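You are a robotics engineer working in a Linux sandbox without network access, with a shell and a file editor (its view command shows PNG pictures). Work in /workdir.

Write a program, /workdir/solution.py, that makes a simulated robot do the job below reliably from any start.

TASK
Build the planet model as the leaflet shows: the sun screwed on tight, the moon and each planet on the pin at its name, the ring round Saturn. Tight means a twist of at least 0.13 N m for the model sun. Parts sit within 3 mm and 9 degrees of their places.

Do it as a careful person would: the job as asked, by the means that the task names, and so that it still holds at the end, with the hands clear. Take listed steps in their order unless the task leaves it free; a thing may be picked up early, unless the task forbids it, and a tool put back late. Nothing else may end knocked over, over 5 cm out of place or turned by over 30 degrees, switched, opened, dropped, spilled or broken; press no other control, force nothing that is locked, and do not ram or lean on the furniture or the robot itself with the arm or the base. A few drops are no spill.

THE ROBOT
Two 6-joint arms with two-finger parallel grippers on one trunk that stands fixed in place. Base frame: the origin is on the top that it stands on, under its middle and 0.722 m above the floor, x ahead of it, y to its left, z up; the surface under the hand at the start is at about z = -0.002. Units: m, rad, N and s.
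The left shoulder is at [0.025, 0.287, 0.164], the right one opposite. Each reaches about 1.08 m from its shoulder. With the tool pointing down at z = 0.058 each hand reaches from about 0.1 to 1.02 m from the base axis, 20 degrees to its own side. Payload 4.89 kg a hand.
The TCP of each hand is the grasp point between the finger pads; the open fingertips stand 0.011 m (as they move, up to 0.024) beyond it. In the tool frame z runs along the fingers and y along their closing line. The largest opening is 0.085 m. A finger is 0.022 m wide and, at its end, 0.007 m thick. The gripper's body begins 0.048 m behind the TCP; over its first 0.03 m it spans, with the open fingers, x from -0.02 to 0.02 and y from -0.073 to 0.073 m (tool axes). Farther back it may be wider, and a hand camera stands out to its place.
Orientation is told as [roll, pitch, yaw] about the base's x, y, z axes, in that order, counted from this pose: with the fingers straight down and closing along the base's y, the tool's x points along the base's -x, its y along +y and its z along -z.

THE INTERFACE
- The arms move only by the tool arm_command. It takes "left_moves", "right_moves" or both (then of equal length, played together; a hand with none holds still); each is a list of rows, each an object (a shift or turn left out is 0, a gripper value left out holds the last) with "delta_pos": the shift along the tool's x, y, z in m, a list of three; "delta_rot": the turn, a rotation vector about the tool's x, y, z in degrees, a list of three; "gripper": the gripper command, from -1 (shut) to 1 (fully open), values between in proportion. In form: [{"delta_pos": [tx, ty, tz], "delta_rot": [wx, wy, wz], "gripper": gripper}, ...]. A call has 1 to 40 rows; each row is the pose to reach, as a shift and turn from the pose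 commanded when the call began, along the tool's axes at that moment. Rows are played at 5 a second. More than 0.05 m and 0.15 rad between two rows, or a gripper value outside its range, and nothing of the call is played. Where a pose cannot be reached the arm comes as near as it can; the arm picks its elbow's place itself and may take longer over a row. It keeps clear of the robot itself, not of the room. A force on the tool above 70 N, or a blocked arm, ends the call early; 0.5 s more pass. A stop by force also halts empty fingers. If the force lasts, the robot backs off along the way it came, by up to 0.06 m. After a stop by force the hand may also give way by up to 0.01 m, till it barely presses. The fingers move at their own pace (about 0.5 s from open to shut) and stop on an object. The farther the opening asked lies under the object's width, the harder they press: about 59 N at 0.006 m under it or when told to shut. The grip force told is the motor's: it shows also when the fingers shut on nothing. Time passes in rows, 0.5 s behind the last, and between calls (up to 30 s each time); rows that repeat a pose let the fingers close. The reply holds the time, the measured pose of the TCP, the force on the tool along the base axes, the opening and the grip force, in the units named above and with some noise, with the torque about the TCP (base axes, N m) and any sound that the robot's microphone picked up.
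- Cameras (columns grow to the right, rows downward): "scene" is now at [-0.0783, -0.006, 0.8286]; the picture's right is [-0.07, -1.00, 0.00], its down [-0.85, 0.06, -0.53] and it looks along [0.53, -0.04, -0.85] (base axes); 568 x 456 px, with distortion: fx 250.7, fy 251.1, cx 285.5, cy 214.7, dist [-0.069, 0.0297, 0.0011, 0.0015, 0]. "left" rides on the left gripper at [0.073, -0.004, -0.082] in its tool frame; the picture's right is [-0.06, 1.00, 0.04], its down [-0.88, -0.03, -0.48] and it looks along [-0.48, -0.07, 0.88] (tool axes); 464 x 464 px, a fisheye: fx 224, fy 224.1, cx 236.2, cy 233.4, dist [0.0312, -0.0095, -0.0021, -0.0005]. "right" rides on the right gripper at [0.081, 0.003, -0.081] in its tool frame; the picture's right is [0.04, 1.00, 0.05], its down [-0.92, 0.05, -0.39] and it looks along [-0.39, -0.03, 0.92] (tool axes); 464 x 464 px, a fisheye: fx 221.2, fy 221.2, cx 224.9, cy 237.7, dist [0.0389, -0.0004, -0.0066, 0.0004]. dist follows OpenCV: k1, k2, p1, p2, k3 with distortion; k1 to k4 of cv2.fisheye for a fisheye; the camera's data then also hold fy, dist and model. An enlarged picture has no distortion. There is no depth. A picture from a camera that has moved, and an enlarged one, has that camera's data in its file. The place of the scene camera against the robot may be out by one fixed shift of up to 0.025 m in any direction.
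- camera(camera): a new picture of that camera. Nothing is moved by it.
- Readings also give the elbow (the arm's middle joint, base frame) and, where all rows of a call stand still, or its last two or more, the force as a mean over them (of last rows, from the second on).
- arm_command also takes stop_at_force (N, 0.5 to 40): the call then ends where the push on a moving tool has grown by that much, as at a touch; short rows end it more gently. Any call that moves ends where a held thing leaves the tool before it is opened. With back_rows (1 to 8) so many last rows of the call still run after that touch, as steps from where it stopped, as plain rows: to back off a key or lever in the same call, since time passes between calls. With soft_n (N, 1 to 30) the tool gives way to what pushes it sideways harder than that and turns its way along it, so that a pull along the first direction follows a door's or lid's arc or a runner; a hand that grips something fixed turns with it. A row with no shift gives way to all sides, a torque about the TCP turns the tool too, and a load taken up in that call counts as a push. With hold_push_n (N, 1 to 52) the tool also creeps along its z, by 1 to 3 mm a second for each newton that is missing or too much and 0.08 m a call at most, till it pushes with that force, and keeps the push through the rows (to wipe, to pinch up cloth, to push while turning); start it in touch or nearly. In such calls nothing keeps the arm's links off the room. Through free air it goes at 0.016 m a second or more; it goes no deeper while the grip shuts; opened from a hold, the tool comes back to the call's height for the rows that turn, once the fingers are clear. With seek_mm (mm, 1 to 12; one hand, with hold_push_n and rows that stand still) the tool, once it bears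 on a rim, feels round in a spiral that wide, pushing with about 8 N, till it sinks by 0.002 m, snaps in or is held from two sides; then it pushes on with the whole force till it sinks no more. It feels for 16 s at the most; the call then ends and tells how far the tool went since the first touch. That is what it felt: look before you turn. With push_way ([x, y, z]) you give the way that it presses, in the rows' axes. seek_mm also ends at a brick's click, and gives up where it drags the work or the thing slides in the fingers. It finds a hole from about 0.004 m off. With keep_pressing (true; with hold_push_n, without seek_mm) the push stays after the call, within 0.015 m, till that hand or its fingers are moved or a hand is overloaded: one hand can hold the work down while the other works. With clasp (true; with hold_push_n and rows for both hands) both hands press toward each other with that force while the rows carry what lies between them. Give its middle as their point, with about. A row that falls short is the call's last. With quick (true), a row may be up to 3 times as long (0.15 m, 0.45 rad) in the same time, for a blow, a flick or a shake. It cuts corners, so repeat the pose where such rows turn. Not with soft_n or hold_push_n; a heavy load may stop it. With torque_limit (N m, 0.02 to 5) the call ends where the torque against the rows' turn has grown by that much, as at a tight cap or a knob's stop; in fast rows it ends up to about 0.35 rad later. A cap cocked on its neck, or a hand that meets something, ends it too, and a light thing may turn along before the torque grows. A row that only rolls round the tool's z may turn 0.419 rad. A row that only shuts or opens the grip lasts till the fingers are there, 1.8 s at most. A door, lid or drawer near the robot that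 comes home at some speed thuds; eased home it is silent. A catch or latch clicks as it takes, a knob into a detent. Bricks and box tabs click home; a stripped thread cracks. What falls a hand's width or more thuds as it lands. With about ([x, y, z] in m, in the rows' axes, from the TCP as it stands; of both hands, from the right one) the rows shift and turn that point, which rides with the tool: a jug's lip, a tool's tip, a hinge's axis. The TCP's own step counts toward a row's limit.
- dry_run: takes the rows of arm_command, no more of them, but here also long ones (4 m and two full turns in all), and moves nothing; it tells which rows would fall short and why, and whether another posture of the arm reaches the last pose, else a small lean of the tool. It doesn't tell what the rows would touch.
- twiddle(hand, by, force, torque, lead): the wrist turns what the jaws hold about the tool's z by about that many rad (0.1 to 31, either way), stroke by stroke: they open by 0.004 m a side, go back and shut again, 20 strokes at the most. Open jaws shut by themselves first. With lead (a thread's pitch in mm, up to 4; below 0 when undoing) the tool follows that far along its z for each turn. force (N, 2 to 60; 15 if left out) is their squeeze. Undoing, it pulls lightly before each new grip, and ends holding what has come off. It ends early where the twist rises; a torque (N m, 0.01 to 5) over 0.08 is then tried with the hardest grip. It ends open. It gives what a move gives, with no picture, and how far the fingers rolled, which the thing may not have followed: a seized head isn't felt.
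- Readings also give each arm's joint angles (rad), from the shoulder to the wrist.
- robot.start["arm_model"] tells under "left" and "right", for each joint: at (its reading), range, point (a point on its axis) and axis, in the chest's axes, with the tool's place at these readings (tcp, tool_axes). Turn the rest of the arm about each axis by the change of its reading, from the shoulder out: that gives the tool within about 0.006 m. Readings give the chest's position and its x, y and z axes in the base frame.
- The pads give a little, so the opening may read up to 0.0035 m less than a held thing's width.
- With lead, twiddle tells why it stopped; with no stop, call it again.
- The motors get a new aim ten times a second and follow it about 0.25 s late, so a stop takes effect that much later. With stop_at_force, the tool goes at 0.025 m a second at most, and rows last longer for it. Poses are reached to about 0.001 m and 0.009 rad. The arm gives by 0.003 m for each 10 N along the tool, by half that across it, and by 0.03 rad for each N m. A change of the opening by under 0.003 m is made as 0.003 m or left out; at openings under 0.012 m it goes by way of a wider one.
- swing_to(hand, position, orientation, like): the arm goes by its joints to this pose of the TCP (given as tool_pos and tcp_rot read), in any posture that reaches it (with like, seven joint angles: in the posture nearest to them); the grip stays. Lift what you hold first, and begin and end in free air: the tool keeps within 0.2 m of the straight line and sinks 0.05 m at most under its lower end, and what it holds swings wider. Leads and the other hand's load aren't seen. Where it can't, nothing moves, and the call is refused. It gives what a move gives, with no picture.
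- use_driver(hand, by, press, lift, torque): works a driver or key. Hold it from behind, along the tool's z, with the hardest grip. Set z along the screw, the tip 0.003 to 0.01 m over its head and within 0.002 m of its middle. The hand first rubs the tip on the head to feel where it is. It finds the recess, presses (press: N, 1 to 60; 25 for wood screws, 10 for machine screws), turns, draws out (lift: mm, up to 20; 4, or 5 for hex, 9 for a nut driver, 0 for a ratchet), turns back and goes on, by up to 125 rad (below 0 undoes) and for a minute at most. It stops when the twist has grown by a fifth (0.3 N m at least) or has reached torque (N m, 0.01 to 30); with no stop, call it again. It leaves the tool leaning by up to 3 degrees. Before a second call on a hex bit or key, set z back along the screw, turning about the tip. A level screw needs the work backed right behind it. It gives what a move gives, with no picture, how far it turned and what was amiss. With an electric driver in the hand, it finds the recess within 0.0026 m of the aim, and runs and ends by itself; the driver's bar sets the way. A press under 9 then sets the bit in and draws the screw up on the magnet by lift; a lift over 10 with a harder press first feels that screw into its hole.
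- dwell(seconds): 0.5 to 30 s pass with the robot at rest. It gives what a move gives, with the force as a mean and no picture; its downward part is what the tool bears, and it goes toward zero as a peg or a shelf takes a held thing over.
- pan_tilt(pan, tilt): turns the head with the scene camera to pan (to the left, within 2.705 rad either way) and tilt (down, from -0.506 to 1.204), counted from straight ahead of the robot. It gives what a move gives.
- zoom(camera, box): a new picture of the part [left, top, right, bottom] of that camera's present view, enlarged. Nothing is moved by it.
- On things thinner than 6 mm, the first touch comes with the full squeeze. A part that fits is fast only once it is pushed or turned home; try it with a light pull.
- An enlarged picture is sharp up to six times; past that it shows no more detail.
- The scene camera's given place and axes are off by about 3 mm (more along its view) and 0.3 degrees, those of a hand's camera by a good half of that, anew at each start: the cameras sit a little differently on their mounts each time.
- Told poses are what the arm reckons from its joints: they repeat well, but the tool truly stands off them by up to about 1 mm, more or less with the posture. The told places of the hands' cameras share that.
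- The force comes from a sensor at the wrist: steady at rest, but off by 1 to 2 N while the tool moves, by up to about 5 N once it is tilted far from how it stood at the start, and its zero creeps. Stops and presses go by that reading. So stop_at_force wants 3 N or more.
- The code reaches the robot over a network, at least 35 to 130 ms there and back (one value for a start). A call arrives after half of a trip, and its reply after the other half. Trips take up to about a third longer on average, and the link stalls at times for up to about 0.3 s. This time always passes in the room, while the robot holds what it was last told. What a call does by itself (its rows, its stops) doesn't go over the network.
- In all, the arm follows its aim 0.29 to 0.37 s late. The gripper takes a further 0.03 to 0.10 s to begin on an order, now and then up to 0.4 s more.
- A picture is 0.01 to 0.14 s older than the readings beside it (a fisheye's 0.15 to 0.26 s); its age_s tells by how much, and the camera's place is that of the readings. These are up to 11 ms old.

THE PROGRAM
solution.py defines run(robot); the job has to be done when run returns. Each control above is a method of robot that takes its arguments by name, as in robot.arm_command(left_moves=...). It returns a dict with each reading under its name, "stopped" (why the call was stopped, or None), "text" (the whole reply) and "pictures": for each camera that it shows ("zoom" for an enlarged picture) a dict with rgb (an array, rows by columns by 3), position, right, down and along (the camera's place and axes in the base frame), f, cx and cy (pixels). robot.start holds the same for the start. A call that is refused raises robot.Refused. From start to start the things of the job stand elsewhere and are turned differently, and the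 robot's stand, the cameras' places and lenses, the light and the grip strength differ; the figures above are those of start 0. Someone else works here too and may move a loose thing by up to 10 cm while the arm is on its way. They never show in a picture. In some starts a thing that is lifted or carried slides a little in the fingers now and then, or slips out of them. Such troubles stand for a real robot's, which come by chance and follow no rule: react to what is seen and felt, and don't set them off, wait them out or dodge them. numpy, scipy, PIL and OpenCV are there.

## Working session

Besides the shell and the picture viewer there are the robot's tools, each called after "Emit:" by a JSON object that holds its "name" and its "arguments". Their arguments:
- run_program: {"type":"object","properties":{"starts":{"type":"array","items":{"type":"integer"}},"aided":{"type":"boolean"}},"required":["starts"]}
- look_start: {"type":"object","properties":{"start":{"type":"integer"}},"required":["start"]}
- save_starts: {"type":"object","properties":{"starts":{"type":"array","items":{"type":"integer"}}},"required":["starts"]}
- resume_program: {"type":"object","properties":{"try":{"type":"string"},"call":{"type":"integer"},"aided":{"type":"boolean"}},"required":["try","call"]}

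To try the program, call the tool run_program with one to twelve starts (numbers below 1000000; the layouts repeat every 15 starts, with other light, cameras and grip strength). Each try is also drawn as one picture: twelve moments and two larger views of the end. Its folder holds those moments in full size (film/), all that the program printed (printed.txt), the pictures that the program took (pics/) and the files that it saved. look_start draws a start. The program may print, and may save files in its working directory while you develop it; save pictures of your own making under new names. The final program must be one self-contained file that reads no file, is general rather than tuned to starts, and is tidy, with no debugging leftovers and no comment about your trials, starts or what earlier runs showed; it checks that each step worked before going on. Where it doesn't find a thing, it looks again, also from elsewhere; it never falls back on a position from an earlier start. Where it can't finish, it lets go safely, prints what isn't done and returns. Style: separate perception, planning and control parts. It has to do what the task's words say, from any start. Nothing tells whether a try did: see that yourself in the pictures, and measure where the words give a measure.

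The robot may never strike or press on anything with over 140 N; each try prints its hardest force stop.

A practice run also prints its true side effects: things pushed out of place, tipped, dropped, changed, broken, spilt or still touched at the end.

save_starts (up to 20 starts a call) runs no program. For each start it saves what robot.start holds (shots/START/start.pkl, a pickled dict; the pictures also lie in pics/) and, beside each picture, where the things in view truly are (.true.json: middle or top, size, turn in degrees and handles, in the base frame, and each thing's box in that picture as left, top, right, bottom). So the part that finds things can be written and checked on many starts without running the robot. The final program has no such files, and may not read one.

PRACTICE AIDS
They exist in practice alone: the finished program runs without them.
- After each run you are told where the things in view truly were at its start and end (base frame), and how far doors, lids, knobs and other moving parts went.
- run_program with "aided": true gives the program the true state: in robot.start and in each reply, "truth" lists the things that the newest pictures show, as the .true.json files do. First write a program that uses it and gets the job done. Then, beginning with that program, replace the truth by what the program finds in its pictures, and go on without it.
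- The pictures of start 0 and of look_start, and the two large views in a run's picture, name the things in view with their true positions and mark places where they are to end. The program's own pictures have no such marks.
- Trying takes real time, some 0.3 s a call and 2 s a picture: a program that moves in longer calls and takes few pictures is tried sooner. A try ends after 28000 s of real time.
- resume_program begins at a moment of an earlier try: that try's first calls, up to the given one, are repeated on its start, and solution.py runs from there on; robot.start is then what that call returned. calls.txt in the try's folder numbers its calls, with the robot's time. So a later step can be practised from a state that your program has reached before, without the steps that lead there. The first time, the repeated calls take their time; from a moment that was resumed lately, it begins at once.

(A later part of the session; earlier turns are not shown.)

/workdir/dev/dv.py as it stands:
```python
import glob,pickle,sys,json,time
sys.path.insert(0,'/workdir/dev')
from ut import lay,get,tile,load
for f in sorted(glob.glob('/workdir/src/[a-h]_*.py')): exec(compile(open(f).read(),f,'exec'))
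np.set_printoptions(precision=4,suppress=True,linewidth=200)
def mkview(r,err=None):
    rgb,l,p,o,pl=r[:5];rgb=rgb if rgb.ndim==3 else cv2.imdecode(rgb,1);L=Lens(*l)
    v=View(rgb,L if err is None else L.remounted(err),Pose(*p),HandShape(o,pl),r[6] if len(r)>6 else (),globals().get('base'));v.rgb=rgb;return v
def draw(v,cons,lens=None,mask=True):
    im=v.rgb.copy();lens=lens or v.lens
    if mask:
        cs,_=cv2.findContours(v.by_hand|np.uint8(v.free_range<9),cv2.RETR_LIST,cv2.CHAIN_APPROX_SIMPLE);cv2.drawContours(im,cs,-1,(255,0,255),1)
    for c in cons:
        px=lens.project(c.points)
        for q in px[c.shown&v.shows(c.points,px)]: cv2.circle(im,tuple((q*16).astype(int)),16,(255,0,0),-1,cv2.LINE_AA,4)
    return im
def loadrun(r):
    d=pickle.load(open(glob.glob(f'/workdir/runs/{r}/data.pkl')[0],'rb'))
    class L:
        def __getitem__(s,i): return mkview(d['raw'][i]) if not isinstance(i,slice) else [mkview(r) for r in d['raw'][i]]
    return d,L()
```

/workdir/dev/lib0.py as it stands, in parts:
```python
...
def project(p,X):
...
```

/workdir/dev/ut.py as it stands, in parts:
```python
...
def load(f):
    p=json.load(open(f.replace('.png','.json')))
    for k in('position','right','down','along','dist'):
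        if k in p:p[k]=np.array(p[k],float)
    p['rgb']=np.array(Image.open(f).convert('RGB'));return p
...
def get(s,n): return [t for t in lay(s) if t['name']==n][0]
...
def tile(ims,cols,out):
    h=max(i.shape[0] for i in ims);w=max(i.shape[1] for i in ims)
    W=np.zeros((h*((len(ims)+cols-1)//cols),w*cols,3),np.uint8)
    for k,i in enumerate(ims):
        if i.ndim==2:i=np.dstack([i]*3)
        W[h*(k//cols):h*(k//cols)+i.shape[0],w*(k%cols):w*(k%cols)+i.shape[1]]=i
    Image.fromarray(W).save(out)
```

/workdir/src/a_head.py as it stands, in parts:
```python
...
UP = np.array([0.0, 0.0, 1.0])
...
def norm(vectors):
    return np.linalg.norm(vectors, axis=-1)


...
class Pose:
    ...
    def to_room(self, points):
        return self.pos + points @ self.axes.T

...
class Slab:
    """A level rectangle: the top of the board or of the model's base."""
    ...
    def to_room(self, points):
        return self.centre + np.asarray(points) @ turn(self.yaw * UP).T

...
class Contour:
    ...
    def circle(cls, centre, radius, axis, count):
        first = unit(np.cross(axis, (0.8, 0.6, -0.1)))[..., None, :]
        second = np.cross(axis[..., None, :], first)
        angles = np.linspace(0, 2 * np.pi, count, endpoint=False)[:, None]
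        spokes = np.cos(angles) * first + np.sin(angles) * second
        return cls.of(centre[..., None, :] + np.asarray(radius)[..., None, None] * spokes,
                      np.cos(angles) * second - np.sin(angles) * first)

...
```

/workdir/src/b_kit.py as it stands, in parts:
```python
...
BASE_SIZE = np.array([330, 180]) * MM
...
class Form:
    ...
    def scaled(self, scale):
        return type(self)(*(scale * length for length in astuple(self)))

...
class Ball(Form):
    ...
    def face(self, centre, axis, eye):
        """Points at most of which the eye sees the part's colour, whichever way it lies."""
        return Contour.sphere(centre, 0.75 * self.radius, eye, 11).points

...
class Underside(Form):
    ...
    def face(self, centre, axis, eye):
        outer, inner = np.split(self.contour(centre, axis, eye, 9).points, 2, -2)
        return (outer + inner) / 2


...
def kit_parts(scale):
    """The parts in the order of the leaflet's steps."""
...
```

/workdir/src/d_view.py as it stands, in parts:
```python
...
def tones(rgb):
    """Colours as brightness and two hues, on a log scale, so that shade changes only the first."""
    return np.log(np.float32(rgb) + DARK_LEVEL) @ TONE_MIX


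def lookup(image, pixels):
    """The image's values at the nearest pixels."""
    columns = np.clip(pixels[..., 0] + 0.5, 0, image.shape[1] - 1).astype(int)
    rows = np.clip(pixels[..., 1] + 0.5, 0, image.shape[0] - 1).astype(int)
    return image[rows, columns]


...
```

Emit:
{"name": "run_program", "arguments": {"starts": [60,61,62,63,64,65,66,67], "aided": true}}

```text
start 60: the program ran to its end; ended at 799 s after 434 calls; force stops 0; side effects: none; picture: runs/024_start60/film.png
truly, at the start (base frame, m): model mercury middle [0.608, -0.243, 0.021], turned 45.0 degrees; model venus middle [0.351, 0.07, 0.024], turned -82.0 degrees; model earth middle [0.593, -0.322, 0.025], turned 155.0 degrees; model moon middle [0.235, 0.115, 0.019], turned 24.0 degrees; model mars middle [0.676, -0.327, 0.022], turned -71.0 degrees; long rod middle [0.511, -0.341, 0.049], turned 27.0 degrees; model jupiter middle [0.315, 0.114, 0.034], turned 70.0 degrees; long rod middle [0.207, 0.031, 0.049], turned -94.0 degrees; model saturn middle [0.641, -0.283, 0.03], turned 129.0 degrees; planet ring middle [0.289, 0.049, 0.016], turned -65.0 degrees; short rod middle [0.541, -0.377, 0.036], turned 153.0 degrees; model uranus middle [0.56, -0.282, 0.027], turned -149.0 degrees; short rod middle [0.237, -0.006, 0.036], turned 173.0 degrees; model neptune middle [0.277, 0.161, 0.026], turned -135.0 degrees; model sun middle [0.636, -0.386, 0.03], turned -135.0 degrees; planet model base middle [0.418, -0.137, 0.028], turned 129.0 degrees
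truly, at the end (base frame, m): model mercury middle [0.497, -0.165, 0.05], turned 37.0 degrees; model venus middle [0.416, -0.205, 0.053], turned -82.0 degrees; model earth middle [0.453, -0.135, 0.054], turned 155.0 degrees; model moon middle [0.464, -0.092, 0.048], turned 23.0 degrees; model mars middle [0.385, -0.162, 0.052], turned -70.0 degrees; long rod middle [0.423, -0.083, 0.05], turned 27.0 degrees; model jupiter middle [0.423, -0.083, 0.102], turned 70.0 degrees; long rod middle [0.343, -0.111, 0.05], turned -93.0 degrees; model saturn middle [0.344, -0.111, 0.098], turned 130.0 degrees; planet ring middle [0.343, -0.11, 0.098], turned -65.0 degrees; short rod middle [0.386, -0.03, 0.038], turned 153.0 degrees; model uranus middle [0.387, -0.03, 0.07], turned -134.0 degrees; short rod middle [0.315, -0.053, 0.038], turned 174.0 degrees; model neptune middle [0.315, -0.053, 0.069], turned -135.0 degrees; model sun middle [0.492, -0.228, 0.066], turned -57.0 degrees; planet model base middle [0.42, -0.138, 0.028], turned 129.0 degrees
The planet model is built.

start 61: the program ran to its end; ended at 2232 s after 771 calls; force stops 0; side effects: none; picture: runs/024_start61/film.png
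truly, at the start (base frame, m): model mercury middle [0.23, 0.123, 0.014], turned 36.0 degrees; model venus middle [0.629, -0.311, 0.017], turned 70.0 degrees; model earth middle [0.354, 0.083, 0.018], turned 11.0 degrees; model moon middle [0.64, -0.228, 0.013], turned 151.0 degrees; model mars middle [0.716, -0.311, 0.016], turned -155.0 degrees; long rod middle [0.206, 0.034, 0.043], turned 139.0 degrees; model jupiter middle [0.314, 0.126, 0.028], turned 136.0 degrees; long rod middle [0.239, -0.002, 0.043], turned 108.0 degrees; model saturn middle [0.676, -0.268, 0.024], turned -99.0 degrees; planet ring middle [0.291, 0.056, 0.009], turned -61.0 degrees; short rod middle [0.545, -0.335, 0.03], turned 112.0 degrees; model uranus middle [0.593, -0.271, 0.02], turned -33.0 degrees; short rod middle [0.578, -0.371, 0.03], turned -91.0 degrees; model neptune middle [0.271, 0.173, 0.02], turned 41.0 degrees; model sun middle [0.661, -0.381, 0.024], turned 56.0 degrees; leaflet middle [0.296, -0.385, 0.123], turned 131.0 degrees
truly, at the end (base frame, m): model mercury middle [0.519, -0.154, 0.045], turned 28.0 degrees; model venus middle [0.437, -0.2, 0.048], turned 92.0 degrees; model earth middle [0.472, -0.125, 0.049], turned -34.0 degrees; model moon middle [0.48, -0.079, 0.043], turned 156.0 degrees; model mars middle [0.402, -0.158, 0.046], turned -155.0 degrees; long rod middle [0.436, -0.072, 0.045], turned 140.0 degrees; model jupiter middle [0.437, -0.073, 0.099], turned 137.0 degrees; long rod middle [0.355, -0.107, 0.045], turned 94.0 degrees; model saturn middle [0.355, -0.107, 0.095], turned -100.0 degrees; planet ring middle [0.355, -0.107, 0.095], turned -61.0 degrees; short rod middle [0.396, -0.019, 0.032], turned 103.0 degrees; model uranus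 middle [0.395, -0.019, 0.066], turned -19.0 degrees; short rod middle [0.566, -0.36, 0.043], turned -93.0 degrees; model neptune middle [0.271, 0.173, 0.02], turned 41.0 degrees; model sun middle [0.518, -0.219, 0.062], turned -121.0 degrees; planet model base middle [0.437, -0.13, 0.022], turned 132.0 degrees
Trouble: the arm did not get to its goal (stopped in row 7 (left hand): the held thing left the tool; the commanded pose is now the measured one).
Trouble: the rod of Neptune is nowhere to be seen.
Trouble: the rod of Neptune is nowhere to be seen.
Not mounted: the rod of Neptune, Neptune.

start 62: the program ran to its end; ended at 832 s after 433 calls; force stops 0; side effects: none; picture: runs/024_start62/film.png
truly, at the start (base frame, m): model mercury middle [0.301, 0.116, 0.019], turned -8.0 degrees; model venus middle [0.67, -0.346, 0.023], turned -161.0 degrees; model earth middle [0.422, 0.067, 0.024], turned -95.0 degrees; model moon middle [0.686, -0.264, 0.018], turned 165.0 degrees; model mars middle [0.757, -0.352, 0.021], turned 60.0 degrees; long rod middle [0.584, -0.364, 0.049], turned -36.0 degrees; model jupiter middle [0.385, 0.114, 0.033], turned 96.0 degrees; long rod middle [0.301, -0.01, 0.049], turned -88.0 degrees; model saturn middle [0.72, -0.306, 0.029], turned 129.0 degrees; planet ring middle [0.358, 0.047, 0.014], turned 136.0 degrees; short rod middle [0.27, 0.028, 0.035], turned 141.0 degrees; model uranus middle [0.636, -0.304, 0.026], turned 44.0 degrees; short rod middle [0.615, -0.403, 0.035], turned -167.0 degrees; model neptune middle [0.345, 0.164, 0.025], turned -91.0 degrees; model sun middle [0.664, -0.427, 0.029], turned 74.0 degrees; leaflet middle [0.269, -0.336, 0.128], turned 137.0 degrees
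truly, at the end (base frame, m): model mercury middle [0.57, -0.18, 0.05], turned -30.0 degrees; model venus middle [0.485, -0.221, 0.053], turned -163.0 degrees; model earth middle [0.525, -0.148, 0.054], turned -140.0 degrees; model moon middle [0.536, -0.103, 0.048], turned 155.0 degrees; model mars middle [0.453, -0.176, 0.052], turned 60.0 degrees; long rod middle [0.494, -0.093, 0.051], turned -36.0 degrees; model jupiter middle [0.494, -0.093, 0.105], turned 94.0 degrees; long rod middle [0.409, -0.122, 0.05], turned -88.0 degrees; model saturn middle [0.409, -0.122, 0.101], turned 129.0 degrees; planet ring middle [0.409, -0.123, 0.1], turned 136.0 degrees; short rod middle [0.38, -0.061, 0.037], turned 141.0 degrees; model uranus middle [0.455, -0.038, 0.071], turned 44.0 degrees; short rod middle [0.456, -0.038, 0.037], turned -168.0 degrees; model neptune middle [0.381, -0.061, 0.07], turned -91.0 degrees; model sun middle [0.564, -0.245, 0.067], turned 103.0 degrees; planet model base middle [0.489, -0.151, 0.027], turned 129.0 degrees
The planet model is built.

start 63: the program ran to its end; ended at 803 s after 431 calls; force stops 0; side effects: none; picture: runs/024_start63/film.png
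truly, at the start (base frame, m): model mercury middle [0.207, 0.142, 0.019], turned -22.0 degrees; model venus middle [0.642, -0.237, 0.022], turned -49.0 degrees; model earth middle [0.331, 0.117, 0.023], turned -101.0 degrees; model moon middle [0.643, -0.155, 0.017], turned 5.0 degrees; model mars middle [0.726, -0.227, 0.02], turned -52.0 degrees; long rod middle [0.192, 0.053, 0.047], turned -133.0 degrees; model jupiter middle [0.683, -0.19, 0.032], turned -129.0 degrees; long rod middle [0.229, 0.021, 0.047], turned -131.0 degrees; model saturn middle [0.288, 0.155, 0.028], turned 60.0 degrees; planet ring middle [0.272, 0.086, 0.013], turned 134.0 degrees; short rod middle [0.562, -0.269, 0.034], turned 163.0 degrees; model uranus middle [0.241, 0.196, 0.024], turned -172.0 degrees; short rod middle [0.599, -0.301, 0.034], turned -85.0 degrees; model neptune middle [0.602, -0.202, 0.024], turned -119.0 degrees; model sun middle [0.682, -0.316, 0.028], turned -111.0 degrees; planet model base middle [0.433, -0.081, 0.026], turned 139.0 degrees
truly, at the end (base frame, m): model mercury middle [0.517, -0.096, 0.048], turned -22.0 degrees; model venus middle [0.442, -0.15, 0.051], turned -18.0 degrees; model earth middle [0.468, -0.072, 0.052], turned -155.0 degrees; model moon middle [0.471, -0.027, 0.047], turned -11.0 degrees; model mars middle [0.404, -0.111, 0.05], turned -52.0 degrees; long rod middle [0.353, -0.068, 0.049], turned -132.0 degrees; model jupiter middle [0.428, -0.025, 0.102], turned -129.0 degrees; long rod middle [0.428, -0.025, 0.049], turned -131.0 degrees; model saturn middle [0.353, -0.067, 0.098], turned 61.0 degrees; planet ring middle [0.353, -0.068, 0.097], turned 105.0 degrees; short rod middle [0.314, -0.014, 0.036], turned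 164.0 degrees; model uranus middle [0.383, 0.022, 0.069], turned -150.0 degrees; short rod middle [0.382, 0.022, 0.036], turned -85.0 degrees; model neptune middle [0.314, -0.014, 0.068], turned -118.0 degrees; model sun middle [0.523, -0.159, 0.065], turned -46.0 degrees; planet model base middle [0.435, -0.082, 0.026], turned 139.0 degrees
The planet model is built.

start 64: the program ran to its end; ended at 772 s after 435 calls; force stops 0; side effects: none; picture: runs/024_start64/film.png
truly, at the start (base frame, m): model mercury middle [0.153, 0.155, 0.019], turned 113.0 degrees; model venus middle [0.588, -0.228, 0.022], turned -21.0 degrees; model earth middle [0.278, 0.129, 0.023], turned -158.0 degrees; model moon middle [0.589, -0.146, 0.018], turned 32.0 degrees; model mars middle [0.673, -0.219, 0.021], turned 168.0 degrees; long rod middle [0.508, -0.26, 0.048], turned -61.0 degrees; model jupiter middle [0.234, 0.167, 0.032], turned 139.0 degrees; long rod middle [0.544, -0.292, 0.048], turned -132.0 degrees; model saturn middle [0.629, -0.181, 0.028], turned 139.0 degrees; planet ring middle [0.218, 0.097, 0.014], turned 126.0 degrees; short rod middle [0.138, 0.065, 0.035], turned -149.0 degrees; model uranus middle [0.187, 0.209, 0.025], turned 160.0 degrees; short rod middle [0.174, 0.034, 0.035], turned 15.0 degrees; model neptune middle [0.548, -0.193, 0.025], turned 178.0 degrees; model sun middle [0.629, -0.318, 0.029], turned -95.0 degrees; planet model base middle [0.379, -0.07, 0.027], turned 139.0 degrees
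truly, at the end (base frame, m): model mercury middle [0.464, -0.087, 0.049], turned 113.0 degrees; model venus middle [0.388, -0.14, 0.052], turned 9.0 degrees; model earth middle [0.415, -0.063, 0.053], turned 157.0 degrees; model moon middle [0.418, -0.017, 0.047], turned 17.0 degrees; model mars middle [0.35, -0.102, 0.051], turned 168.0 degrees; long rod middle [0.375, -0.015, 0.05], turned -60.0 degrees; model jupiter middle [0.376, -0.015, 0.103], turned 139.0 degrees; long rod middle [0.299, -0.057, 0.049], turned -132.0 degrees; model saturn middle [0.299, -0.058, 0.099], turned 138.0 degrees; planet ring middle [0.299, -0.058, 0.098], turned 104.0 degrees; short rod middle [0.26, -0.003, 0.036], turned -141.0 degrees; model uranus middle [0.329, 0.032, 0.069], turned 176.0 degrees; short rod middle [0.329, 0.032, 0.036], turned 30.0 degrees; model neptune middle [0.261, -0.003, 0.069], turned 178.0 degrees; model sun middle [0.469, -0.15, 0.066], turned 96.0 degrees; planet model base middle [0.381, -0.072, 0.027], turned 138.0 degrees
The planet model is built.

start 65: the program ran to its end; ended at 1784 s after 842 calls; force stops 0; side effects: none; picture: runs/024_start65/film.png
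truly, at the start (base frame, m): model mercury middle [0.311, 0.083, 0.015], turned 146.0 degrees; model venus middle [0.423, 0.032, 0.018], turned -72.0 degrees; model earth middle [0.638, -0.37, 0.019], turned 6.0 degrees; model moon middle [0.657, -0.293, 0.013], turned -56.0 degrees; model mars middle [0.719, -0.38, 0.016], turned 3.0 degrees; long rod middle [0.555, -0.383, 0.042], turned -107.0 degrees; model jupiter middle [0.39, 0.077, 0.027], turned 53.0 degrees; long rod middle [0.278, 0.002, 0.042], turned 28.0 degrees; model saturn middle [0.687, -0.334, 0.023], turned 126.0 degrees; planet ring middle [0.36, 0.016, 0.01], turned 149.0 degrees; short rod middle [0.305, -0.036, 0.03], turned -72.0 degrees; model uranus middle [0.608, -0.328, 0.02], turned -170.0 degrees; short rod middle [0.583, -0.421, 0.03], turned -92.0 degrees; model neptune middle [0.355, 0.126, 0.02], turned -155.0 degrees; model sun middle [0.642, -0.424, 0.024], turned -13.0 degrees; leaflet middle [0.221, -0.321, 0.124], turned 119.0 degrees
truly, at the end (base frame, m): model mercury middle [0.551, -0.21, 0.044], turned 138.0 degrees; model venus middle [0.468, -0.244, 0.046], turned -72.0 degrees; model earth middle [0.51, -0.178, 0.047], turned 21.0 degrees; model moon middle [0.523, -0.135, 0.042], turned -80.0 degrees; model mars middle [0.44, -0.2, 0.045], turned 3.0 degrees; long rod middle [0.483, -0.124, 0.044], turned -107.0 degrees; model jupiter middle [0.483, -0.124, 0.095], turned 53.0 degrees; long rod middle [0.402, -0.147, 0.044], turned 26.0 degrees; model saturn middle [0.402, -0.147, 0.091], turned -103.0 degrees; planet ring middle [0.402, -0.148, 0.091], turned 149.0 degrees; short rod middle [0.378, -0.088, 0.031], turned -73.0 degrees; model uranus middle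 [0.45, -0.07, 0.063], turned -170.0 degrees; short rod middle [0.45, -0.069, 0.031], turned -92.0 degrees; model neptune middle [0.378, -0.088, 0.063], turned -140.0 degrees; model sun middle [0.542, -0.271, 0.059], turned 52.0 degrees; planet model base middle [0.476, -0.178, 0.022], turned 126.0 degrees
Trouble: Mars is not where it was.
Trouble: Mars is nowhere to be seen.
Trouble: the base was not seen where it had been.
Trouble: Mars is nowhere to be seen.
Not mounted: Mars.

start 66: the program ran to its end; ended at 1220 s after 622 calls; force stops 0; side effects: none; picture: runs/024_start66/film.png
truly, at the start (base frame, m): model mercury middle [0.214, 0.105, 0.02], turned 31.0 degrees; model venus middle [0.335, 0.083, 0.023], turned -25.0 degrees; model earth middle [0.246, 0.157, 0.024], turned -35.0 degrees; model moon middle [0.642, -0.171, 0.019], turned 175.0 degrees; model mars middle [0.724, -0.239, 0.022], turned -103.0 degrees; long rod middle [0.603, -0.313, 0.048], turned 78.0 degrees; model jupiter middle [0.292, 0.119, 0.033], turned 58.0 degrees; long rod middle [0.239, -0.011, 0.048], turned 149.0 degrees; model saturn middle [0.682, -0.204, 0.029], turned -6.0 degrees; planet ring middle [0.28, 0.052, 0.015], turned 136.0 degrees; short rod middle [0.567, -0.284, 0.035], turned 123.0 degrees; model uranus middle [0.604, -0.218, 0.026], turned 151.0 degrees; short rod middle [0.203, 0.018, 0.035], turned -167.0 degrees; model neptune middle [0.643, -0.25, 0.026], turned 92.0 degrees; model sun middle [0.685, -0.307, 0.03], turned 122.0 degrees; leaflet middle [0.24, -0.267, 0.13], turned 140.0 degrees
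truly, at the end (base frame, m): model mercury middle [0.52, -0.118, 0.049], turned 24.0 degrees; model venus middle [0.449, -0.171, 0.052], turned -25.0 degrees; model earth middle [0.472, -0.097, 0.053], turned -47.0 degrees; model moon middle [0.474, -0.053, 0.048], turned 162.0 degrees; model mars middle [0.41, -0.136, 0.051], turned -95.0 degrees; long rod middle [0.36, -0.095, 0.049], turned 78.0 degrees; model jupiter middle [0.433, -0.052, 0.101], turned 57.0 degrees; long rod middle [0.433, -0.052, 0.049], turned 149.0 degrees; model saturn middle [0.36, -0.095, 0.097], turned -7.0 degrees; planet ring middle [0.361, -0.095, 0.096], turned 135.0 degrees; short rod middle [0.387, -0.008, 0.037], turned 123.0 degrees; model uranus middle [0.387, -0.008, 0.069], turned 144.0 degrees; short rod middle [0.322, -0.044, 0.037], turned -159.0 degrees; model neptune middle [0.322, -0.044, 0.068], turned 106.0 degrees; model sun middle [0.527, -0.179, 0.065], turned -100.0 degrees; planet model base middle [0.44, -0.106, 0.028], turned 140.0 degrees
Trouble: sun is not where it was.
Trouble: Mars is nowhere to be seen.
Not mounted: Mars.

start 67: the program ran to its end; ended at 37 s after 21 calls; force stops 0; side effects: none; picture: runs/024_start67/film.png
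truly, at the start (base frame, m): model mercury middle [0.299, 0.097, 0.013], turned 66.0 degrees; model venus middle [0.654, -0.34, 0.016], turned 154.0 degrees; model earth middle [0.415, 0.052, 0.017], turned 81.0 degrees; model moon middle [0.669, -0.262, 0.012], turned -2.0 degrees; model mars middle [0.737, -0.346, 0.015], turned 119.0 degrees; long rod middle [0.602, -0.395, 0.041], turned -29.0 degrees; model jupiter middle [0.379, 0.096, 0.026], turned -93.0 degrees; long rod middle [0.27, 0.014, 0.041], turned -3.0 degrees; model saturn middle [0.702, -0.302, 0.022], turned 129.0 degrees; planet ring middle [0.351, 0.033, 0.008], turned 108.0 degrees; short rod middle [0.3, -0.023, 0.028], turned -12.0 degrees; model uranus middle [0.341, 0.143, 0.019], turned 129.0 degrees; short rod middle [0.572, -0.359, 0.028], turned 177.0 degrees; model neptune middle [0.622, -0.3, 0.019], turned -34.0 degrees; model sun middle [0.671, -0.436, 0.023], turned -60.0 degrees; planet model base middle [0.48, -0.155, 0.021], turned 129.0 degrees
truly, at the end (base frame, m): model mercury middle [0.299, 0.097, 0.013], turned 66.0 degrees; model venus middle [0.654, -0.34, 0.016], turned 154.0 degrees; model earth middle [0.415, 0.052, 0.017], turned 81.0 degrees; model moon middle [0.669, -0.262, 0.012], turned -2.0 degrees; model mars middle [0.737, -0.346, 0.015], turned 119.0 degrees; long rod middle [0.602, -0.395, 0.041], turned -29.0 degrees; model jupiter middle [0.379, 0.096, 0.026], turned -93.0 degrees; long rod middle [0.27, 0.014, 0.041], turned -3.0 degrees; model saturn middle [0.702, -0.302, 0.022], turned 129.0 degrees; planet ring middle [0.351, 0.033, 0.008], turned 108.0 degrees; short rod middle [0.3, -0.023, 0.028], turned -12.0 degrees; model uranus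 middle [0.341, 0.143, 0.019], turned 129.0 degrees; short rod middle [0.572, -0.359, 0.028], turned 177.0 degrees; model neptune middle [0.622, -0.3, 0.019], turned -34.0 degrees; model sun middle [0.671, -0.436, 0.023], turned -60.0 degrees; leaflet middle [0.259, -0.342, 0.123], turned 124.0 degrees
Stopped: the base of the model is nowhere to be seen.
Not mounted: sun, Mercury, Venus, Earth, moon, Mars, the rod of Jupiter, the rod of Saturn, the rod of Uranus, the rod of Neptune, Jupiter, Saturn, Uranus, Neptune, the ring.
```

```bash
cd /workdir; cat src/e_base.py; grep -v "^ *#" runs/024_start67/log.txt | cut -c1-200; for s in 65 66; do grep -E -B3 "^ {0,2}TROUBLE|> search" runs/024_start$s/log.txt | grep -v "^ *#" | cut -c1-150 | head -30; grep -E "(find_near|track_base).*None" runs/024_start$s/log.txt | cut -c1-90| head -4;  grep -E "track_base.*None" runs/024_start$s/log.txt; done
```

```text
# ======================================================================================
# Perception: the board and the model's base
# ======================================================================================

PLAN_STEP = 4 * MM


def plan_hues(views, centre, span):
    """The two hues on a level square round the centre, as a map; nan where no view shows it."""
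    ticks = np.arange(-span, span + PLAN_STEP / 2, PLAN_STEP)
    points = centre + np.stack(np.meshgrid(ticks, ticks, [0.0]), -1)[:, :, 0]
    hues = np.full((len(ticks), len(ticks), 2), np.nan, np.float32)
    for view in views:
        pixels = view.lens.project(points)
        shown = view.shows(points, pixels)
        hues[shown] = resample(view.tones, pixels)[shown][:, 1:]
    return hues


def greenness(hues):
    """1 for the board's green, -1 for what is redder or bluer, 0 for what is not seen."""
    return np.nan_to_num(np.tanh(-(hues + (0.12, -0.03)).max(-1) / 0.06))


def blueness(hues):
    return np.nan_to_num(np.tanh(hues[..., 1] / 0.15))


def best_rectangle(inner, outer, centre, size):
    """The rectangle that scores best on the inner map, with a rim that does on the outer map."""
    def total(image, box):
        return cv2.boxFilter(image, -1, tuple(box), normalize=False, borderType=cv2.BORDER_CONSTANT)

    box = np.round(size / PLAN_STEP / 2).astype(int) * 2 + 1
    framed = box + 12
    middle, found = (len(inner) - 1) / 2, []
    for degrees in range(0, 180, 2):
        swivel = cv2.getRotationMatrix2D((middle, middle), degrees, 1)
        within, around = (cv2.warpAffine(image, swivel, image.shape) for image in (inner, outer))
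        score = (total(within, box) / box.prod()
                 + (total(around, framed) - total(around, box)) / (framed.prod() - box.prod()))
        _, merit, _, (column, row) = cv2.minMaxLoc(score)
        slab = Slab(centre, np.radians(degrees), size)
        shift = PLAN_STEP * np.array([column - middle, row - middle, 0])
        found.append((merit, replace(slab, centre=slab.to_room(shift))))
    return max(found, key=lambda entry: entry[0])[1]


def spot_base(views, near):
    """The base, roughly and either way round: a bluish rectangle on green."""
    centre = near * LEVEL + BASE_HEIGHT * UP
    hues = plan_hues(views, centre, 0.5)
    slab = best_rectangle(blueness(hues), greenness(hues), centre, 0.97 * BASE_SIZE)
    return Base(slab.centre, slab.yaw, slab.size)


def find_board(views, base):
    centre = base.centre - base.scale * BASE_HEIGHT * UP
    green = greenness(plan_hues(views, centre, 0.56))
    return best_rectangle(green, -green, centre, base.scale * BOARD_SIZE)


def base_from(values):
    return Base(values[:3], values[3], values[4] * BASE_SIZE)


def recognise_base(views, rough):
    """The base as its edges and orbits show it, or None if they are not there."""
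    def model(values, view):
        return view.lens, base_from(values).contour(view.lens.pos)

    def edges_alone(values, view):
        contour = base_from(values).contour(view.lens.pos, SITES)
        return view.lens, contour.only(~contour.drawn)

    spread = [0.02, 0.02, 0.01, 0.1, 0.05]
    outline = fit_edges(views, edges_alone, [*rough.centre, rough.yaw, rough.scale], spread,
                        np.array([16, 10, 5]) * MM).values
    fits = [fit_edges(views, model, outline + [0, 0, 0, flip, 0], spread,
                      np.array([6, 4, 2]) * MM) for flip in (0, np.pi)]
    best = max(fits, key=lambda fit: fit.support)
    return base_from(best.values) if best.support > 0.6 else None


def calibrate(views, base):
    """The base, and the error of the camera's mount, from views of the base from all round."""
    def model(values, view):
        return view.lens.remounted(values[5:]), base_from(values).contour(view.lens.pos)

    fit = fit_edges(views, model, [*base.centre, base.yaw, base.scale, *np.zeros(6)],
                    [0.01, 0.01, 0.01, 0.05, 0.05, *[0.6 * MM] * 3, *[0.002] * 3],
                    np.array([7, 5, 3, 2, 1, 1]) * MM)
    if fit.support < 0.6:
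        raise Trouble("the views of the base do not agree")
    return base_from(fit.values), fit.values[5:]


def track_base(views, base):
    """The base after a small shift, or None if it is not there."""
    def model(values, view):
        return view.lens, base_from(values).contour(view.lens.pos)

    fit = fit_edges(views, model, [*base.centre, base.yaw, base.scale],
                    [3 * MM, 3 * MM, 0, 0.01, 0], np.array([6, 4, 2, 1, 0.6]) * MM)
    return base_from(fit.values) if fit.support > 0.5 else None


   TRUTH long rod [0.27, 0.014, 0.041] tilt 0 yaw -3.0 [0.002, 0.081]
   TRUTH short rod [0.572, -0.359, 0.028] tilt 0 yaw 177.0 [0.002, 0.055]
> explore
  > find_base
    = spot_base (v0) [450.0, -50.0, 0.0] -> Base([772.5, 457.6, 20.0],2.00,0.9700) (0.2s)
    = recognise_base (v1) Base([772.5, 457.6, 20.0],2.00,0.9700) -> None (0.4s)
    = spot_base (v2) [550.0, 200.0, 0.0] -> Base([178.4, 539.2, 20.0],54.00,0.9700) (0.1s)
    = recognise_base () Base([178.4, 539.2, 20.0],54.00,0.9700) -> None (0.0s)
    = spot_base (v3) [650.0, -200.0, 0.0] -> Base([480.4, -693.2, 20.0],138.00,0.9700) (0.3s)
    = recognise_base (v4) Base([480.4, -693.2, 20.0],138.00,0.9700) -> None (0.3s)
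    TROUBLE the base of the model is nowhere to be seen
  TROUBLE the base of the model is nowhere to be seen
      = find_near (v43) Mars 0.008 0 -> None (0.1s)
      TROUBLE Mars is not where it was
    TROUBLE Mars is not where it was
  TROUBLE Mars is not where it was
--
  = find_near (v44,v45,v46) moon 0.003 0.002 -> Seen([522.1, -135.6, 41.8],[0.0, 0.0, 1.0],0.97) (0.2s)
  = find_near (v44,v45,v46) Mars 0.003 0.002 -> None (0.0s)
> advance Mars
  > search Mars
--
    = find_near (v107,v108,v109) Mars 0.004 0.004 -> None (0.0s)
    = find_near (v107,v108,v109) Mars 0.004 0.004 -> None (0.0s)
    TROUBLE Mars is nowhere to be seen
  TROUBLE Mars is nowhere to be seen
--
        = find_near (v138,v139,v140) the rod of Neptune 0.003 0.002 -> Seen([376.5, -88.5, 39.9],[0.006, -0.003, 1.0],0.81) (0.3s)
      TROUBLE the base was not seen where it had been
    TROUBLE the base was not seen where it had been
  TROUBLE the base was not seen where it had been
--
  = find_near (v141,v142,v143) the rod of Uranus 0.003 0.002 -> Seen([448.7, -70.2, 39.9],[0.008, -0.001, 1.0],0.78) (0.3s)
  = find_near (v141,v142,v143) the rod of Neptune 0.003 0.002 -> Seen([376.6, -88.6, 40.0],[0.005, -0.002, 1.0],0.87) (0.3s)
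> advance Saturn
  > search Saturn
--
  = find_near (v171,v172,v173) Uranus 0.003 0.002 -> Seen([449.8, -70.4, 63.2],[0.0, 0.0, 1.0],0.97) (0.1s)
  = find_near (v171,v172,v173) Neptune 0.003 0.002 -> Seen([377.4, -89.0, 63.0],[0.0, 0.0, 1.0],0.94) (0.1s)
> advance Mars
  > search Mars
--
      = find_near (v43) Mars 0.008 0 -> None (0.1s)
  = find_near (v44,v45,v46) Mars 0.003 0.002 -> None (0.0s)
    = find_near (v47,v48,v49) Mars 0.004 0.004 -> None (0.0s)
    = find_near (v47,v48,v49) Mars 0.004 0.004 -> None (0.0s)
      = track_base (v137) Base([475.4, -178.4, 19.6],125.86,0.9296) -> None (0.2s)
      = find_near (v14) sun 0.008 0 -> None (0.1s)
      TROUBLE sun is not where it was
    TROUBLE sun is not where it was
  TROUBLE sun is not where it was
--
  = track_base (v15,v16,v17) Base([437.8, -104.0, 24.7],140.37,0.9273) -> Base([437.9, -104.1, 24.7],140.43,0.9273) (0.8s)
> advance sun
  > search sun
--
  = find_near (v104,v105,v106) Uranus 0.003 0.002 -> Seen([386.9, -8.4, 68.8],[0.0, 0.0, 1.0],0.93) (0.1s)
  = find_near (v104,v105,v106) Neptune 0.003 0.002 -> Seen([322.5, -44.5, 68.5],[0.0, 0.0, 1.0],0.96) (0.1s)
> advance Mars
  > search Mars
--
    = find_near (v148,v149,v150) Mars 0.004 0.004 -> None (0.0s)
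    = find_near (v148,v149,v150) Mars 0.004 0.004 -> None (0.0s)
    TROUBLE Mars is nowhere to be seen
  TROUBLE Mars is nowhere to be seen
      = find_near (v14) sun 0.008 0 -> None (0.1s)
    = find_near (v18,v19,v20) sun 0.004 0.004 -> None (0.2s)
    = find_near (v18,v19,v20) sun 0.004 0.004 -> None (0.0s)
  = find_near (v104,v105,v106) Mars 0.003 0.002 -> None (0.0s)
```

```bash
cd /workdir; cat > /tmp/m.py <<'E'
exec(open('/workdir/dev/dv.py').read())
ims=[]
for r,ii in (('024_start67',[0,2,3]),('024_start65',[43,44,137]),('024_start66',[14,104,0])):
    d,V=loadrun(r)
    ims+=[cv2.resize(V[i].rgb,(380,380),interpolation=cv2.INTER_AREA) for i in ii]
tile(ims,3,'/workdir/pics/a.png')
E
python3 /tmp/m.py; grep "TRUTH model sun" runs/024_start66/log.txt | head -3
```

```text
       TRUTH model sun [0.636, -0.382, 0.03] tilt 6 yaw 118.0 [0.003, 0.057]
       TRUTH model sun [0.633, -0.383, 0.03] tilt 0 yaw 118.0 [0.006, 0.053]
       TRUTH model sun [0.461, 0.023, 0.425] tilt 63 yaw 164.0 [0.384, 0.465]
```

View /workdir/pics/a.png

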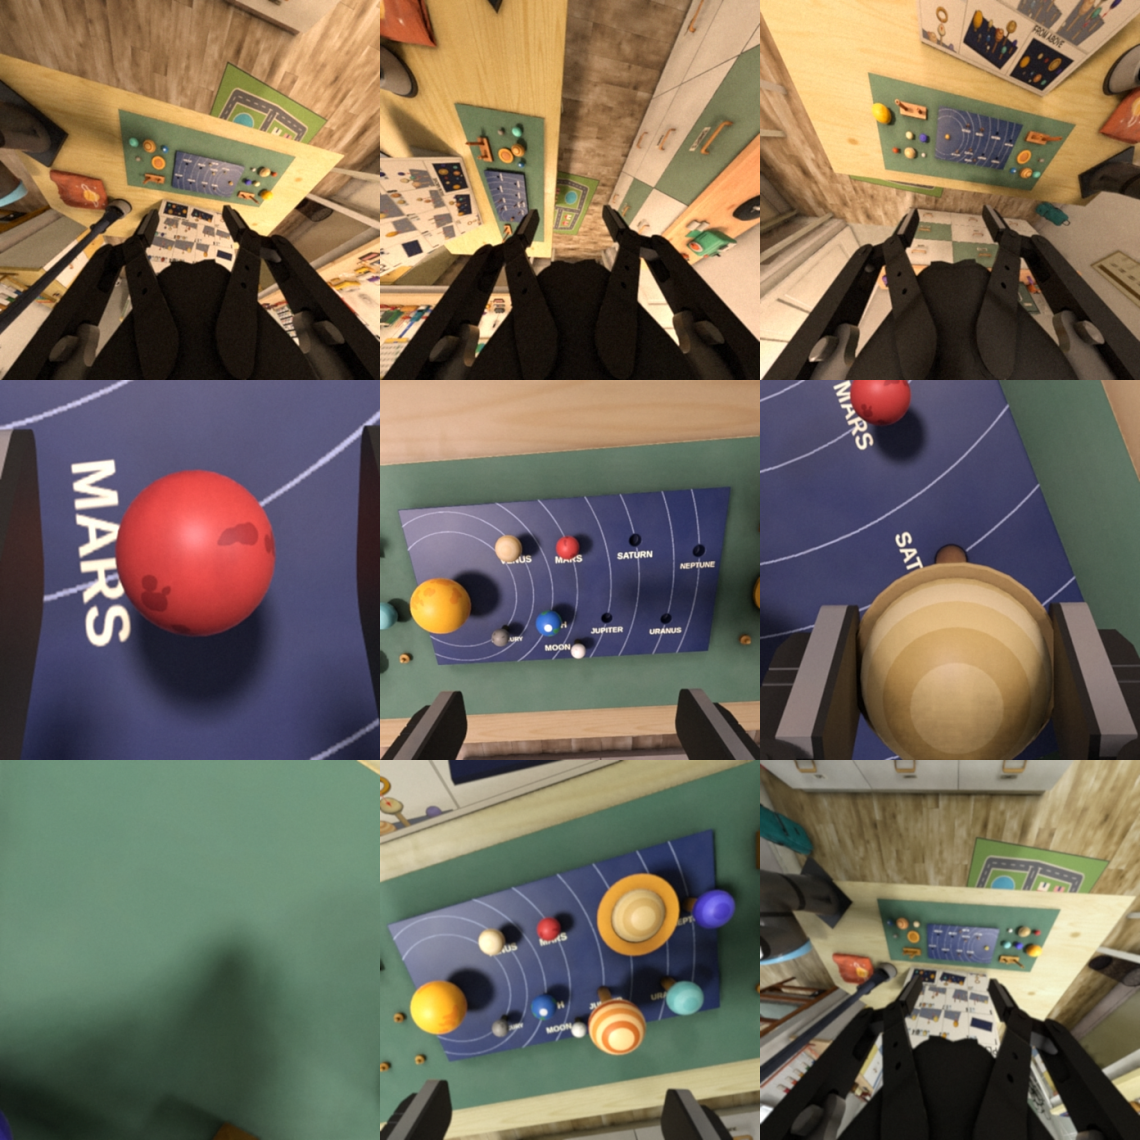

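Emit:
{"name": "save_starts", "arguments": {"starts": [60,61,62,63,64,65,66,67,68,69,70,71,72,73,74,75,76,77,78,79]}}

```text
shots/60: start.pkl, pics/000_scene.true.json, pics/000_right.true.json, pics/000_left.true.json
shots/61: start.pkl, pics/000_scene.true.json, pics/000_right.true.json, pics/000_left.true.json
shots/62: start.pkl, pics/000_scene.true.json, pics/000_right.true.json, pics/000_left.true.json
shots/63: start.pkl, pics/000_scene.true.json, pics/000_right.true.json, pics/000_left.true.json
shots/64: start.pkl, pics/000_scene.true.json, pics/000_right.true.json, pics/000_left.true.json
shots/65: start.pkl, pics/000_scene.true.json, pics/000_right.true.json, pics/000_left.true.json
shots/66: start.pkl, pics/000_scene.true.json, pics/000_right.true.json, pics/000_left.true.json
shots/67: start.pkl, pics/000_scene.true.json, pics/000_right.true.json, pics/000_left.true.json
shots/68: start.pkl, pics/000_scene.true.json, pics/000_right.true.json, pics/000_left.true.json
shots/69: start.pkl, pics/000_scene.true.json, pics/000_right.true.json, pics/000_left.true.json
shots/70: start.pkl, pics/000_scene.true.json, pics/000_right.true.json, pics/000_left.true.json
shots/71: start.pkl, pics/000_scene.true.json, pics/000_right.true.json, pics/000_left.true.json
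shots/72: start.pkl, pics/000_scene.true.json, pics/000_right.true.json, pics/000_left.true.json
shots/73: start.pkl, pics/000_scene.true.json, pics/000_right.true.json, pics/000_left.true.json
shots/74: start.pkl, pics/000_scene.true.json, pics/000_right.true.json, pics/000_left.true.json
shots/75: start.pkl, pics/000_scene.true.json, pics/000_right.true.json, pics/000_left.true.json
shots/76: start.pkl, pics/000_scene.true.json, pics/000_right.true.json, pics/000_left.true.json
shots/77: start.pkl, pics/000_scene.true.json, pics/000_right.true.json, pics/000_left.true.json
shots/78: start.pkl, pics/000_scene.true.json, pics/000_right.true.json, pics/000_left.true.json
shots/79: start.pkl, pics/000_scene.true.json, pics/000_right.true.json, pics/000_left.true.json
```

```bash
cd /workdir; cat dev/ut.py; ls shots shots/0 shots/0/pics; python3 -c "
import json;d=json.load(open('shots/0/pics/000_left.true.json'));print(str(d)[:900])"
```

```text
import json,glob,numpy as np,cv2,sys
sys.path.insert(0,'/workdir/dev')
from PIL import Image
from lib0 import project,camR,down,R0,Rot
def load(f):
    p=json.load(open(f.replace('.png','.json')))
    for k in('position','right','down','along','dist'):
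        if k in p:p[k]=np.array(p[k],float)
    p['rgb']=np.array(Image.open(f).convert('RGB'));return p
def lay(s):
    return json.load(open(f'/workdir/lay/{s%15}.json'))
def get(s,n): return [t for t in lay(s) if t['name']==n][0]
def frame(t):
    a=np.radians(t['yaw']);return np.array([t['centre'][0],t['centre'][1],t['foot_top_z'][0]]),np.array([np.cos(a),np.sin(a),0]),np.array([-np.sin(a),np.cos(a),0])
def ortho(p,o,ex,ey,w,h):
    x,y=np.meshgrid(np.arange(w),np.arange(h))
    uv=project(p,o+x.reshape(-1,1)*ex+y.reshape(-1,1)*ey).astype(np.float32).reshape(h,w,2)
    return cv2.remap(p['rgb'],uv[...,0],uv[...,1],cv2.INTER_CUBIC)
def tile(ims,cols,out):
    h=max(i.shape[0] for i in ims);w=max(i.shape[1] for i in ims)
    W=np.zeros((h*((len(ims)+cols-1)//cols),w*cols,3),np.uint8)
    for k,i in enumerate(ims):
        if i.ndim==2:i=np.dstack([i]*3)
        W[h*(k//cols):h*(k//cols)+i.shape[0],w*(k%cols):w*(k%cols)+i.shape[1]]=i
    Image.fromarray(W).save(out)
shots:
0
1
10
11
12
13
14
15
16
17
18
19
2
3
4
5
6
60
61
62
63
64
65
66
67
68
69
7
70
71
72
73
74
75
76
77
78
79
8
9

shots/0:
pics
start.pkl

shots/0/pics:
000_left.json
000_left.png
000_left.true.json
000_right.json
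000_right.png
000_right.true.json
000_scene.json
000_scene.png
000_scene.true.json
{'time_s': 0.0, 'things': [{'name': 'model mercury', 'centre': [0.608, -0.243, 0.021], 'size': [0.017, 0.017, 0.016], 'yaw': 45.0, 'tilt': 0, 'foot_top_z': [0.013, 0.029], 'box': [55, 220, 63, 228]}, {'name': 'model venus', 'centre': [0.351, 0.07, 0.024], 'size': [0.023, 0.023, 0.022], 'yaw': -82.0, 'tilt': 0, 'foot_top_z': [0.013, 0.035], 'box': [170, 38, 190, 56]}, {'name': 'model earth', 'centre': [0.593, -0.322, 0.025], 'size': [0.025, 0.025, 0.024], 'yaw': 155.0, 'tilt': 0, 'foot_top_z': [0.013, 0.037], 'box': [30, 215, 40, 227]}, {'name': 'model moon', 'centre': [0.235, 0.115, 0.019], 'size': [0.015, 0.015, 0.013], 'yaw': 24.0, 'tilt': 0, 'foot_top_z': [0.013, 0.026], 'box': [203, -25, 215, -16]}, {'name': 'model mars', 'centre': [0.676, -0.327, 0.022], 'size': [0.021, 0.021, 0.019], 'yaw': -71.0, 'tilt': 0, 'foot_top_z': [0.013, 0.032], 'box': [44, 247, 52, 256]}, {'name': 'long r
```

Emit:
{"name": "save_starts", "arguments": {"starts": [80,81,82,83,84,85,86,87,88,89,90,91,92,93,94,95,96,97,98,99]}}

```text
shots/80: start.pkl, pics/000_scene.true.json, pics/000_right.true.json, pics/000_left.true.json
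shots/81: start.pkl, pics/000_scene.true.json, pics/000_right.true.json, pics/000_left.true.json
shots/82: start.pkl, pics/000_scene.true.json, pics/000_right.true.json, pics/000_left.true.json
shots/83: start.pkl, pics/000_scene.true.json, pics/000_right.true.json, pics/000_left.true.json
shots/84: start.pkl, pics/000_scene.true.json, pics/000_right.true.json, pics/000_left.true.json
shots/85: start.pkl, pics/000_scene.true.json, pics/000_right.true.json, pics/000_left.true.json
shots/86: start.pkl, pics/000_scene.true.json, pics/000_right.true.json, pics/000_left.true.json
shots/87: start.pkl, pics/000_scene.true.json, pics/000_right.true.json, pics/000_left.true.json
shots/88: start.pkl, pics/000_scene.true.json, pics/000_right.true.json, pics/000_left.true.json
shots/89: start.pkl, pics/000_scene.true.json, pics/000_right.true.json, pics/000_left.true.json
shots/90: start.pkl, pics/000_scene.true.json, pics/000_right.true.json, pics/000_left.true.json
shots/91: start.pkl, pics/000_scene.true.json, pics/000_right.true.json, pics/000_left.true.json
shots/92: start.pkl, pics/000_scene.true.json, pics/000_right.true.json, pics/000_left.true.json
shots/93: start.pkl, pics/000_scene.true.json, pics/000_right.true.json, pics/000_left.true.json
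shots/94: start.pkl, pics/000_scene.true.json, pics/000_right.true.json, pics/000_left.true.json
shots/95: start.pkl, pics/000_scene.true.json, pics/000_right.true.json, pics/000_left.true.json
shots/96: start.pkl, pics/000_scene.true.json, pics/000_right.true.json, pics/000_left.true.json
shots/97: start.pkl, pics/000_scene.true.json, pics/000_right.true.json, pics/000_left.true.json
shots/98: start.pkl, pics/000_scene.true.json, pics/000_right.true.json, pics/000_left.true.json
shots/99: start.pkl, pics/000_scene.true.json, pics/000_right.true.json, pics/000_left.true.json
```

Emit:
{"name": "save_starts", "arguments": {"starts": [100,101,102,103,104,105,106,107,108,109,110,111,112,113,114,115,116,117,118,119]}}

```text
shots/100: start.pkl, pics/000_scene.true.json, pics/000_right.true.json, pics/000_left.true.json
shots/101: start.pkl, pics/000_scene.true.json, pics/000_right.true.json, pics/000_left.true.json
shots/102: start.pkl, pics/000_scene.true.json, pics/000_right.true.json, pics/000_left.true.json
shots/103: start.pkl, pics/000_scene.true.json, pics/000_right.true.json, pics/000_left.true.json
shots/104: start.pkl, pics/000_scene.true.json, pics/000_right.true.json, pics/000_left.true.json
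shots/105: start.pkl, pics/000_scene.true.json, pics/000_right.true.json, pics/000_left.true.json
shots/106: start.pkl, pics/000_scene.true.json, pics/000_right.true.json, pics/000_left.true.json
shots/107: start.pkl, pics/000_scene.true.json, pics/000_right.true.json, pics/000_left.true.json
shots/108: start.pkl, pics/000_scene.true.json, pics/000_right.true.json, pics/000_left.true.json
shots/109: start.pkl, pics/000_scene.true.json, pics/000_right.true.json, pics/000_left.true.json
shots/110: start.pkl, pics/000_scene.true.json, pics/000_right.true.json, pics/000_left.true.json
shots/111: start.pkl, pics/000_scene.true.json, pics/000_right.true.json, pics/000_left.true.json
shots/112: start.pkl, pics/000_scene.true.json, pics/000_right.true.json, pics/000_left.true.json
shots/113: start.pkl, pics/000_scene.true.json, pics/000_right.true.json, pics/000_left.true.json
shots/114: start.pkl, pics/000_scene.true.json, pics/000_right.true.json, pics/000_left.true.json
shots/115: start.pkl, pics/000_scene.true.json, pics/000_right.true.json, pics/000_left.true.json
shots/116: start.pkl, pics/000_scene.true.json, pics/000_right.true.json, pics/000_left.true.json
shots/117: start.pkl, pics/000_scene.true.json, pics/000_right.true.json, pics/000_left.true.json
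shots/118: start.pkl, pics/000_scene.true.json, pics/000_right.true.json, pics/000_left.true.json
shots/119: start.pkl, pics/000_scene.true.json, pics/000_right.true.json, pics/000_left.true.json
```

```bash
cd /workdir; cat > dev/hue2.py <<'E'
exec(open('/workdir/dev/dv.py').read())
from lib0 import project
import collections
P={p.name.lower():p for p in kit_parts(1)}
H=collections.defaultdict(dict)
for s in sorted(int(x.split('/')[-1]) for x in glob.glob('shots/*')):
  for cam in ('left','right'):
    p=load(f'shots/{s}/pics/000_{cam}.png'); T=json.load(open(f'shots/{s}/pics/000_{cam}.true.json'))['things']
    def samp(pts):
        uv=project(p,pts); ok=(norm(uv-232)<225)
        c=lookup(p['rgb'],uv[ok]); c=c[c.max(-1)>45]
        return np.median(tones(c)[:,1:],0) if len(c)>=0.4*len(pts) else None
    for t in T:
        n=t['name'].replace('model ','').replace('planet ring','the ring')
        if n in P and min(t['box'][2]-t['box'][0],t['box'][3]-t['box'][1])>=8:
            f=P[n].form.scaled(0.95 if n=='the ring' else 0.7); h=samp(f.face(np.array(t['centre']),UP,p['position']))
            if h is not None: H[n][s,cam]=h
    t=get(s,'planet model base'); b=Slab(np.array([*t['centre'][:2],t['foot_top_z'][0]+0.019]),np.radians(t['yaw']),BASE_SIZE*0.95)
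    g=np.array(list(product(np.linspace(-.14,.14,15),np.linspace(-.07,.07,9),[0])))
    h=samp(b.to_room(g)); k=samp(b.to_room(g*(1,0.3,1)+(0,-0.13,-0.019)))
    if h is not None and k is not None: H['base'][s,cam]=h; H['board'][s,cam]=k; H['diff'][s,cam]=h-k
pickle.dump(H,open('/tmp/H.pkl','wb'))
im=np.full((900,1100,3),255,np.uint8); X=lambda h:(int(450+h[0]*330),int(280-h[1]*280))
for v in np.arange(-2,2.1,0.5):
    cv2.line(im,X((v,-3)),X((v,3)),(200,)*3); cv2.line(im,X((-3,v)),X((3,v)),(200,)*3)
for n,h in H.items():
    col=P[n].colour if n in P else {'base':(0,0,90),'board':(0,130,0),'diff':(255,0,255)}[n]
    a=np.array(list(h.values()))
    for q in a: cv2.circle(im,X(q),2,col,-1)
    cv2.putText(im,n,X(np.median(a,0)),0,0.5,(0,0,0))
    if n in P: cv2.drawMarker(im,X(tones(col)[1:]),(0,0,0))
    print(f'{n:9}',len(a),np.percentile(a,[2,50,98],axis=0).T.round(2).tolist())
tile([im],1,'/workdir/pics/a.png')
E
python3 dev/hue2.py | sed -E 's/([0-9]\.[0-9]{2})[0-9]+/\1/g'
```

```text
Traceback (most recent call last):
  File "/workdir/dev/hue2.py", line 15, in <module>
    if n in P and min(t['box'][2]-t['box'][0],t['box'][3]-t['box'][1])>=8:
                      ~^^^^^^^
KeyError: 'box'
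```

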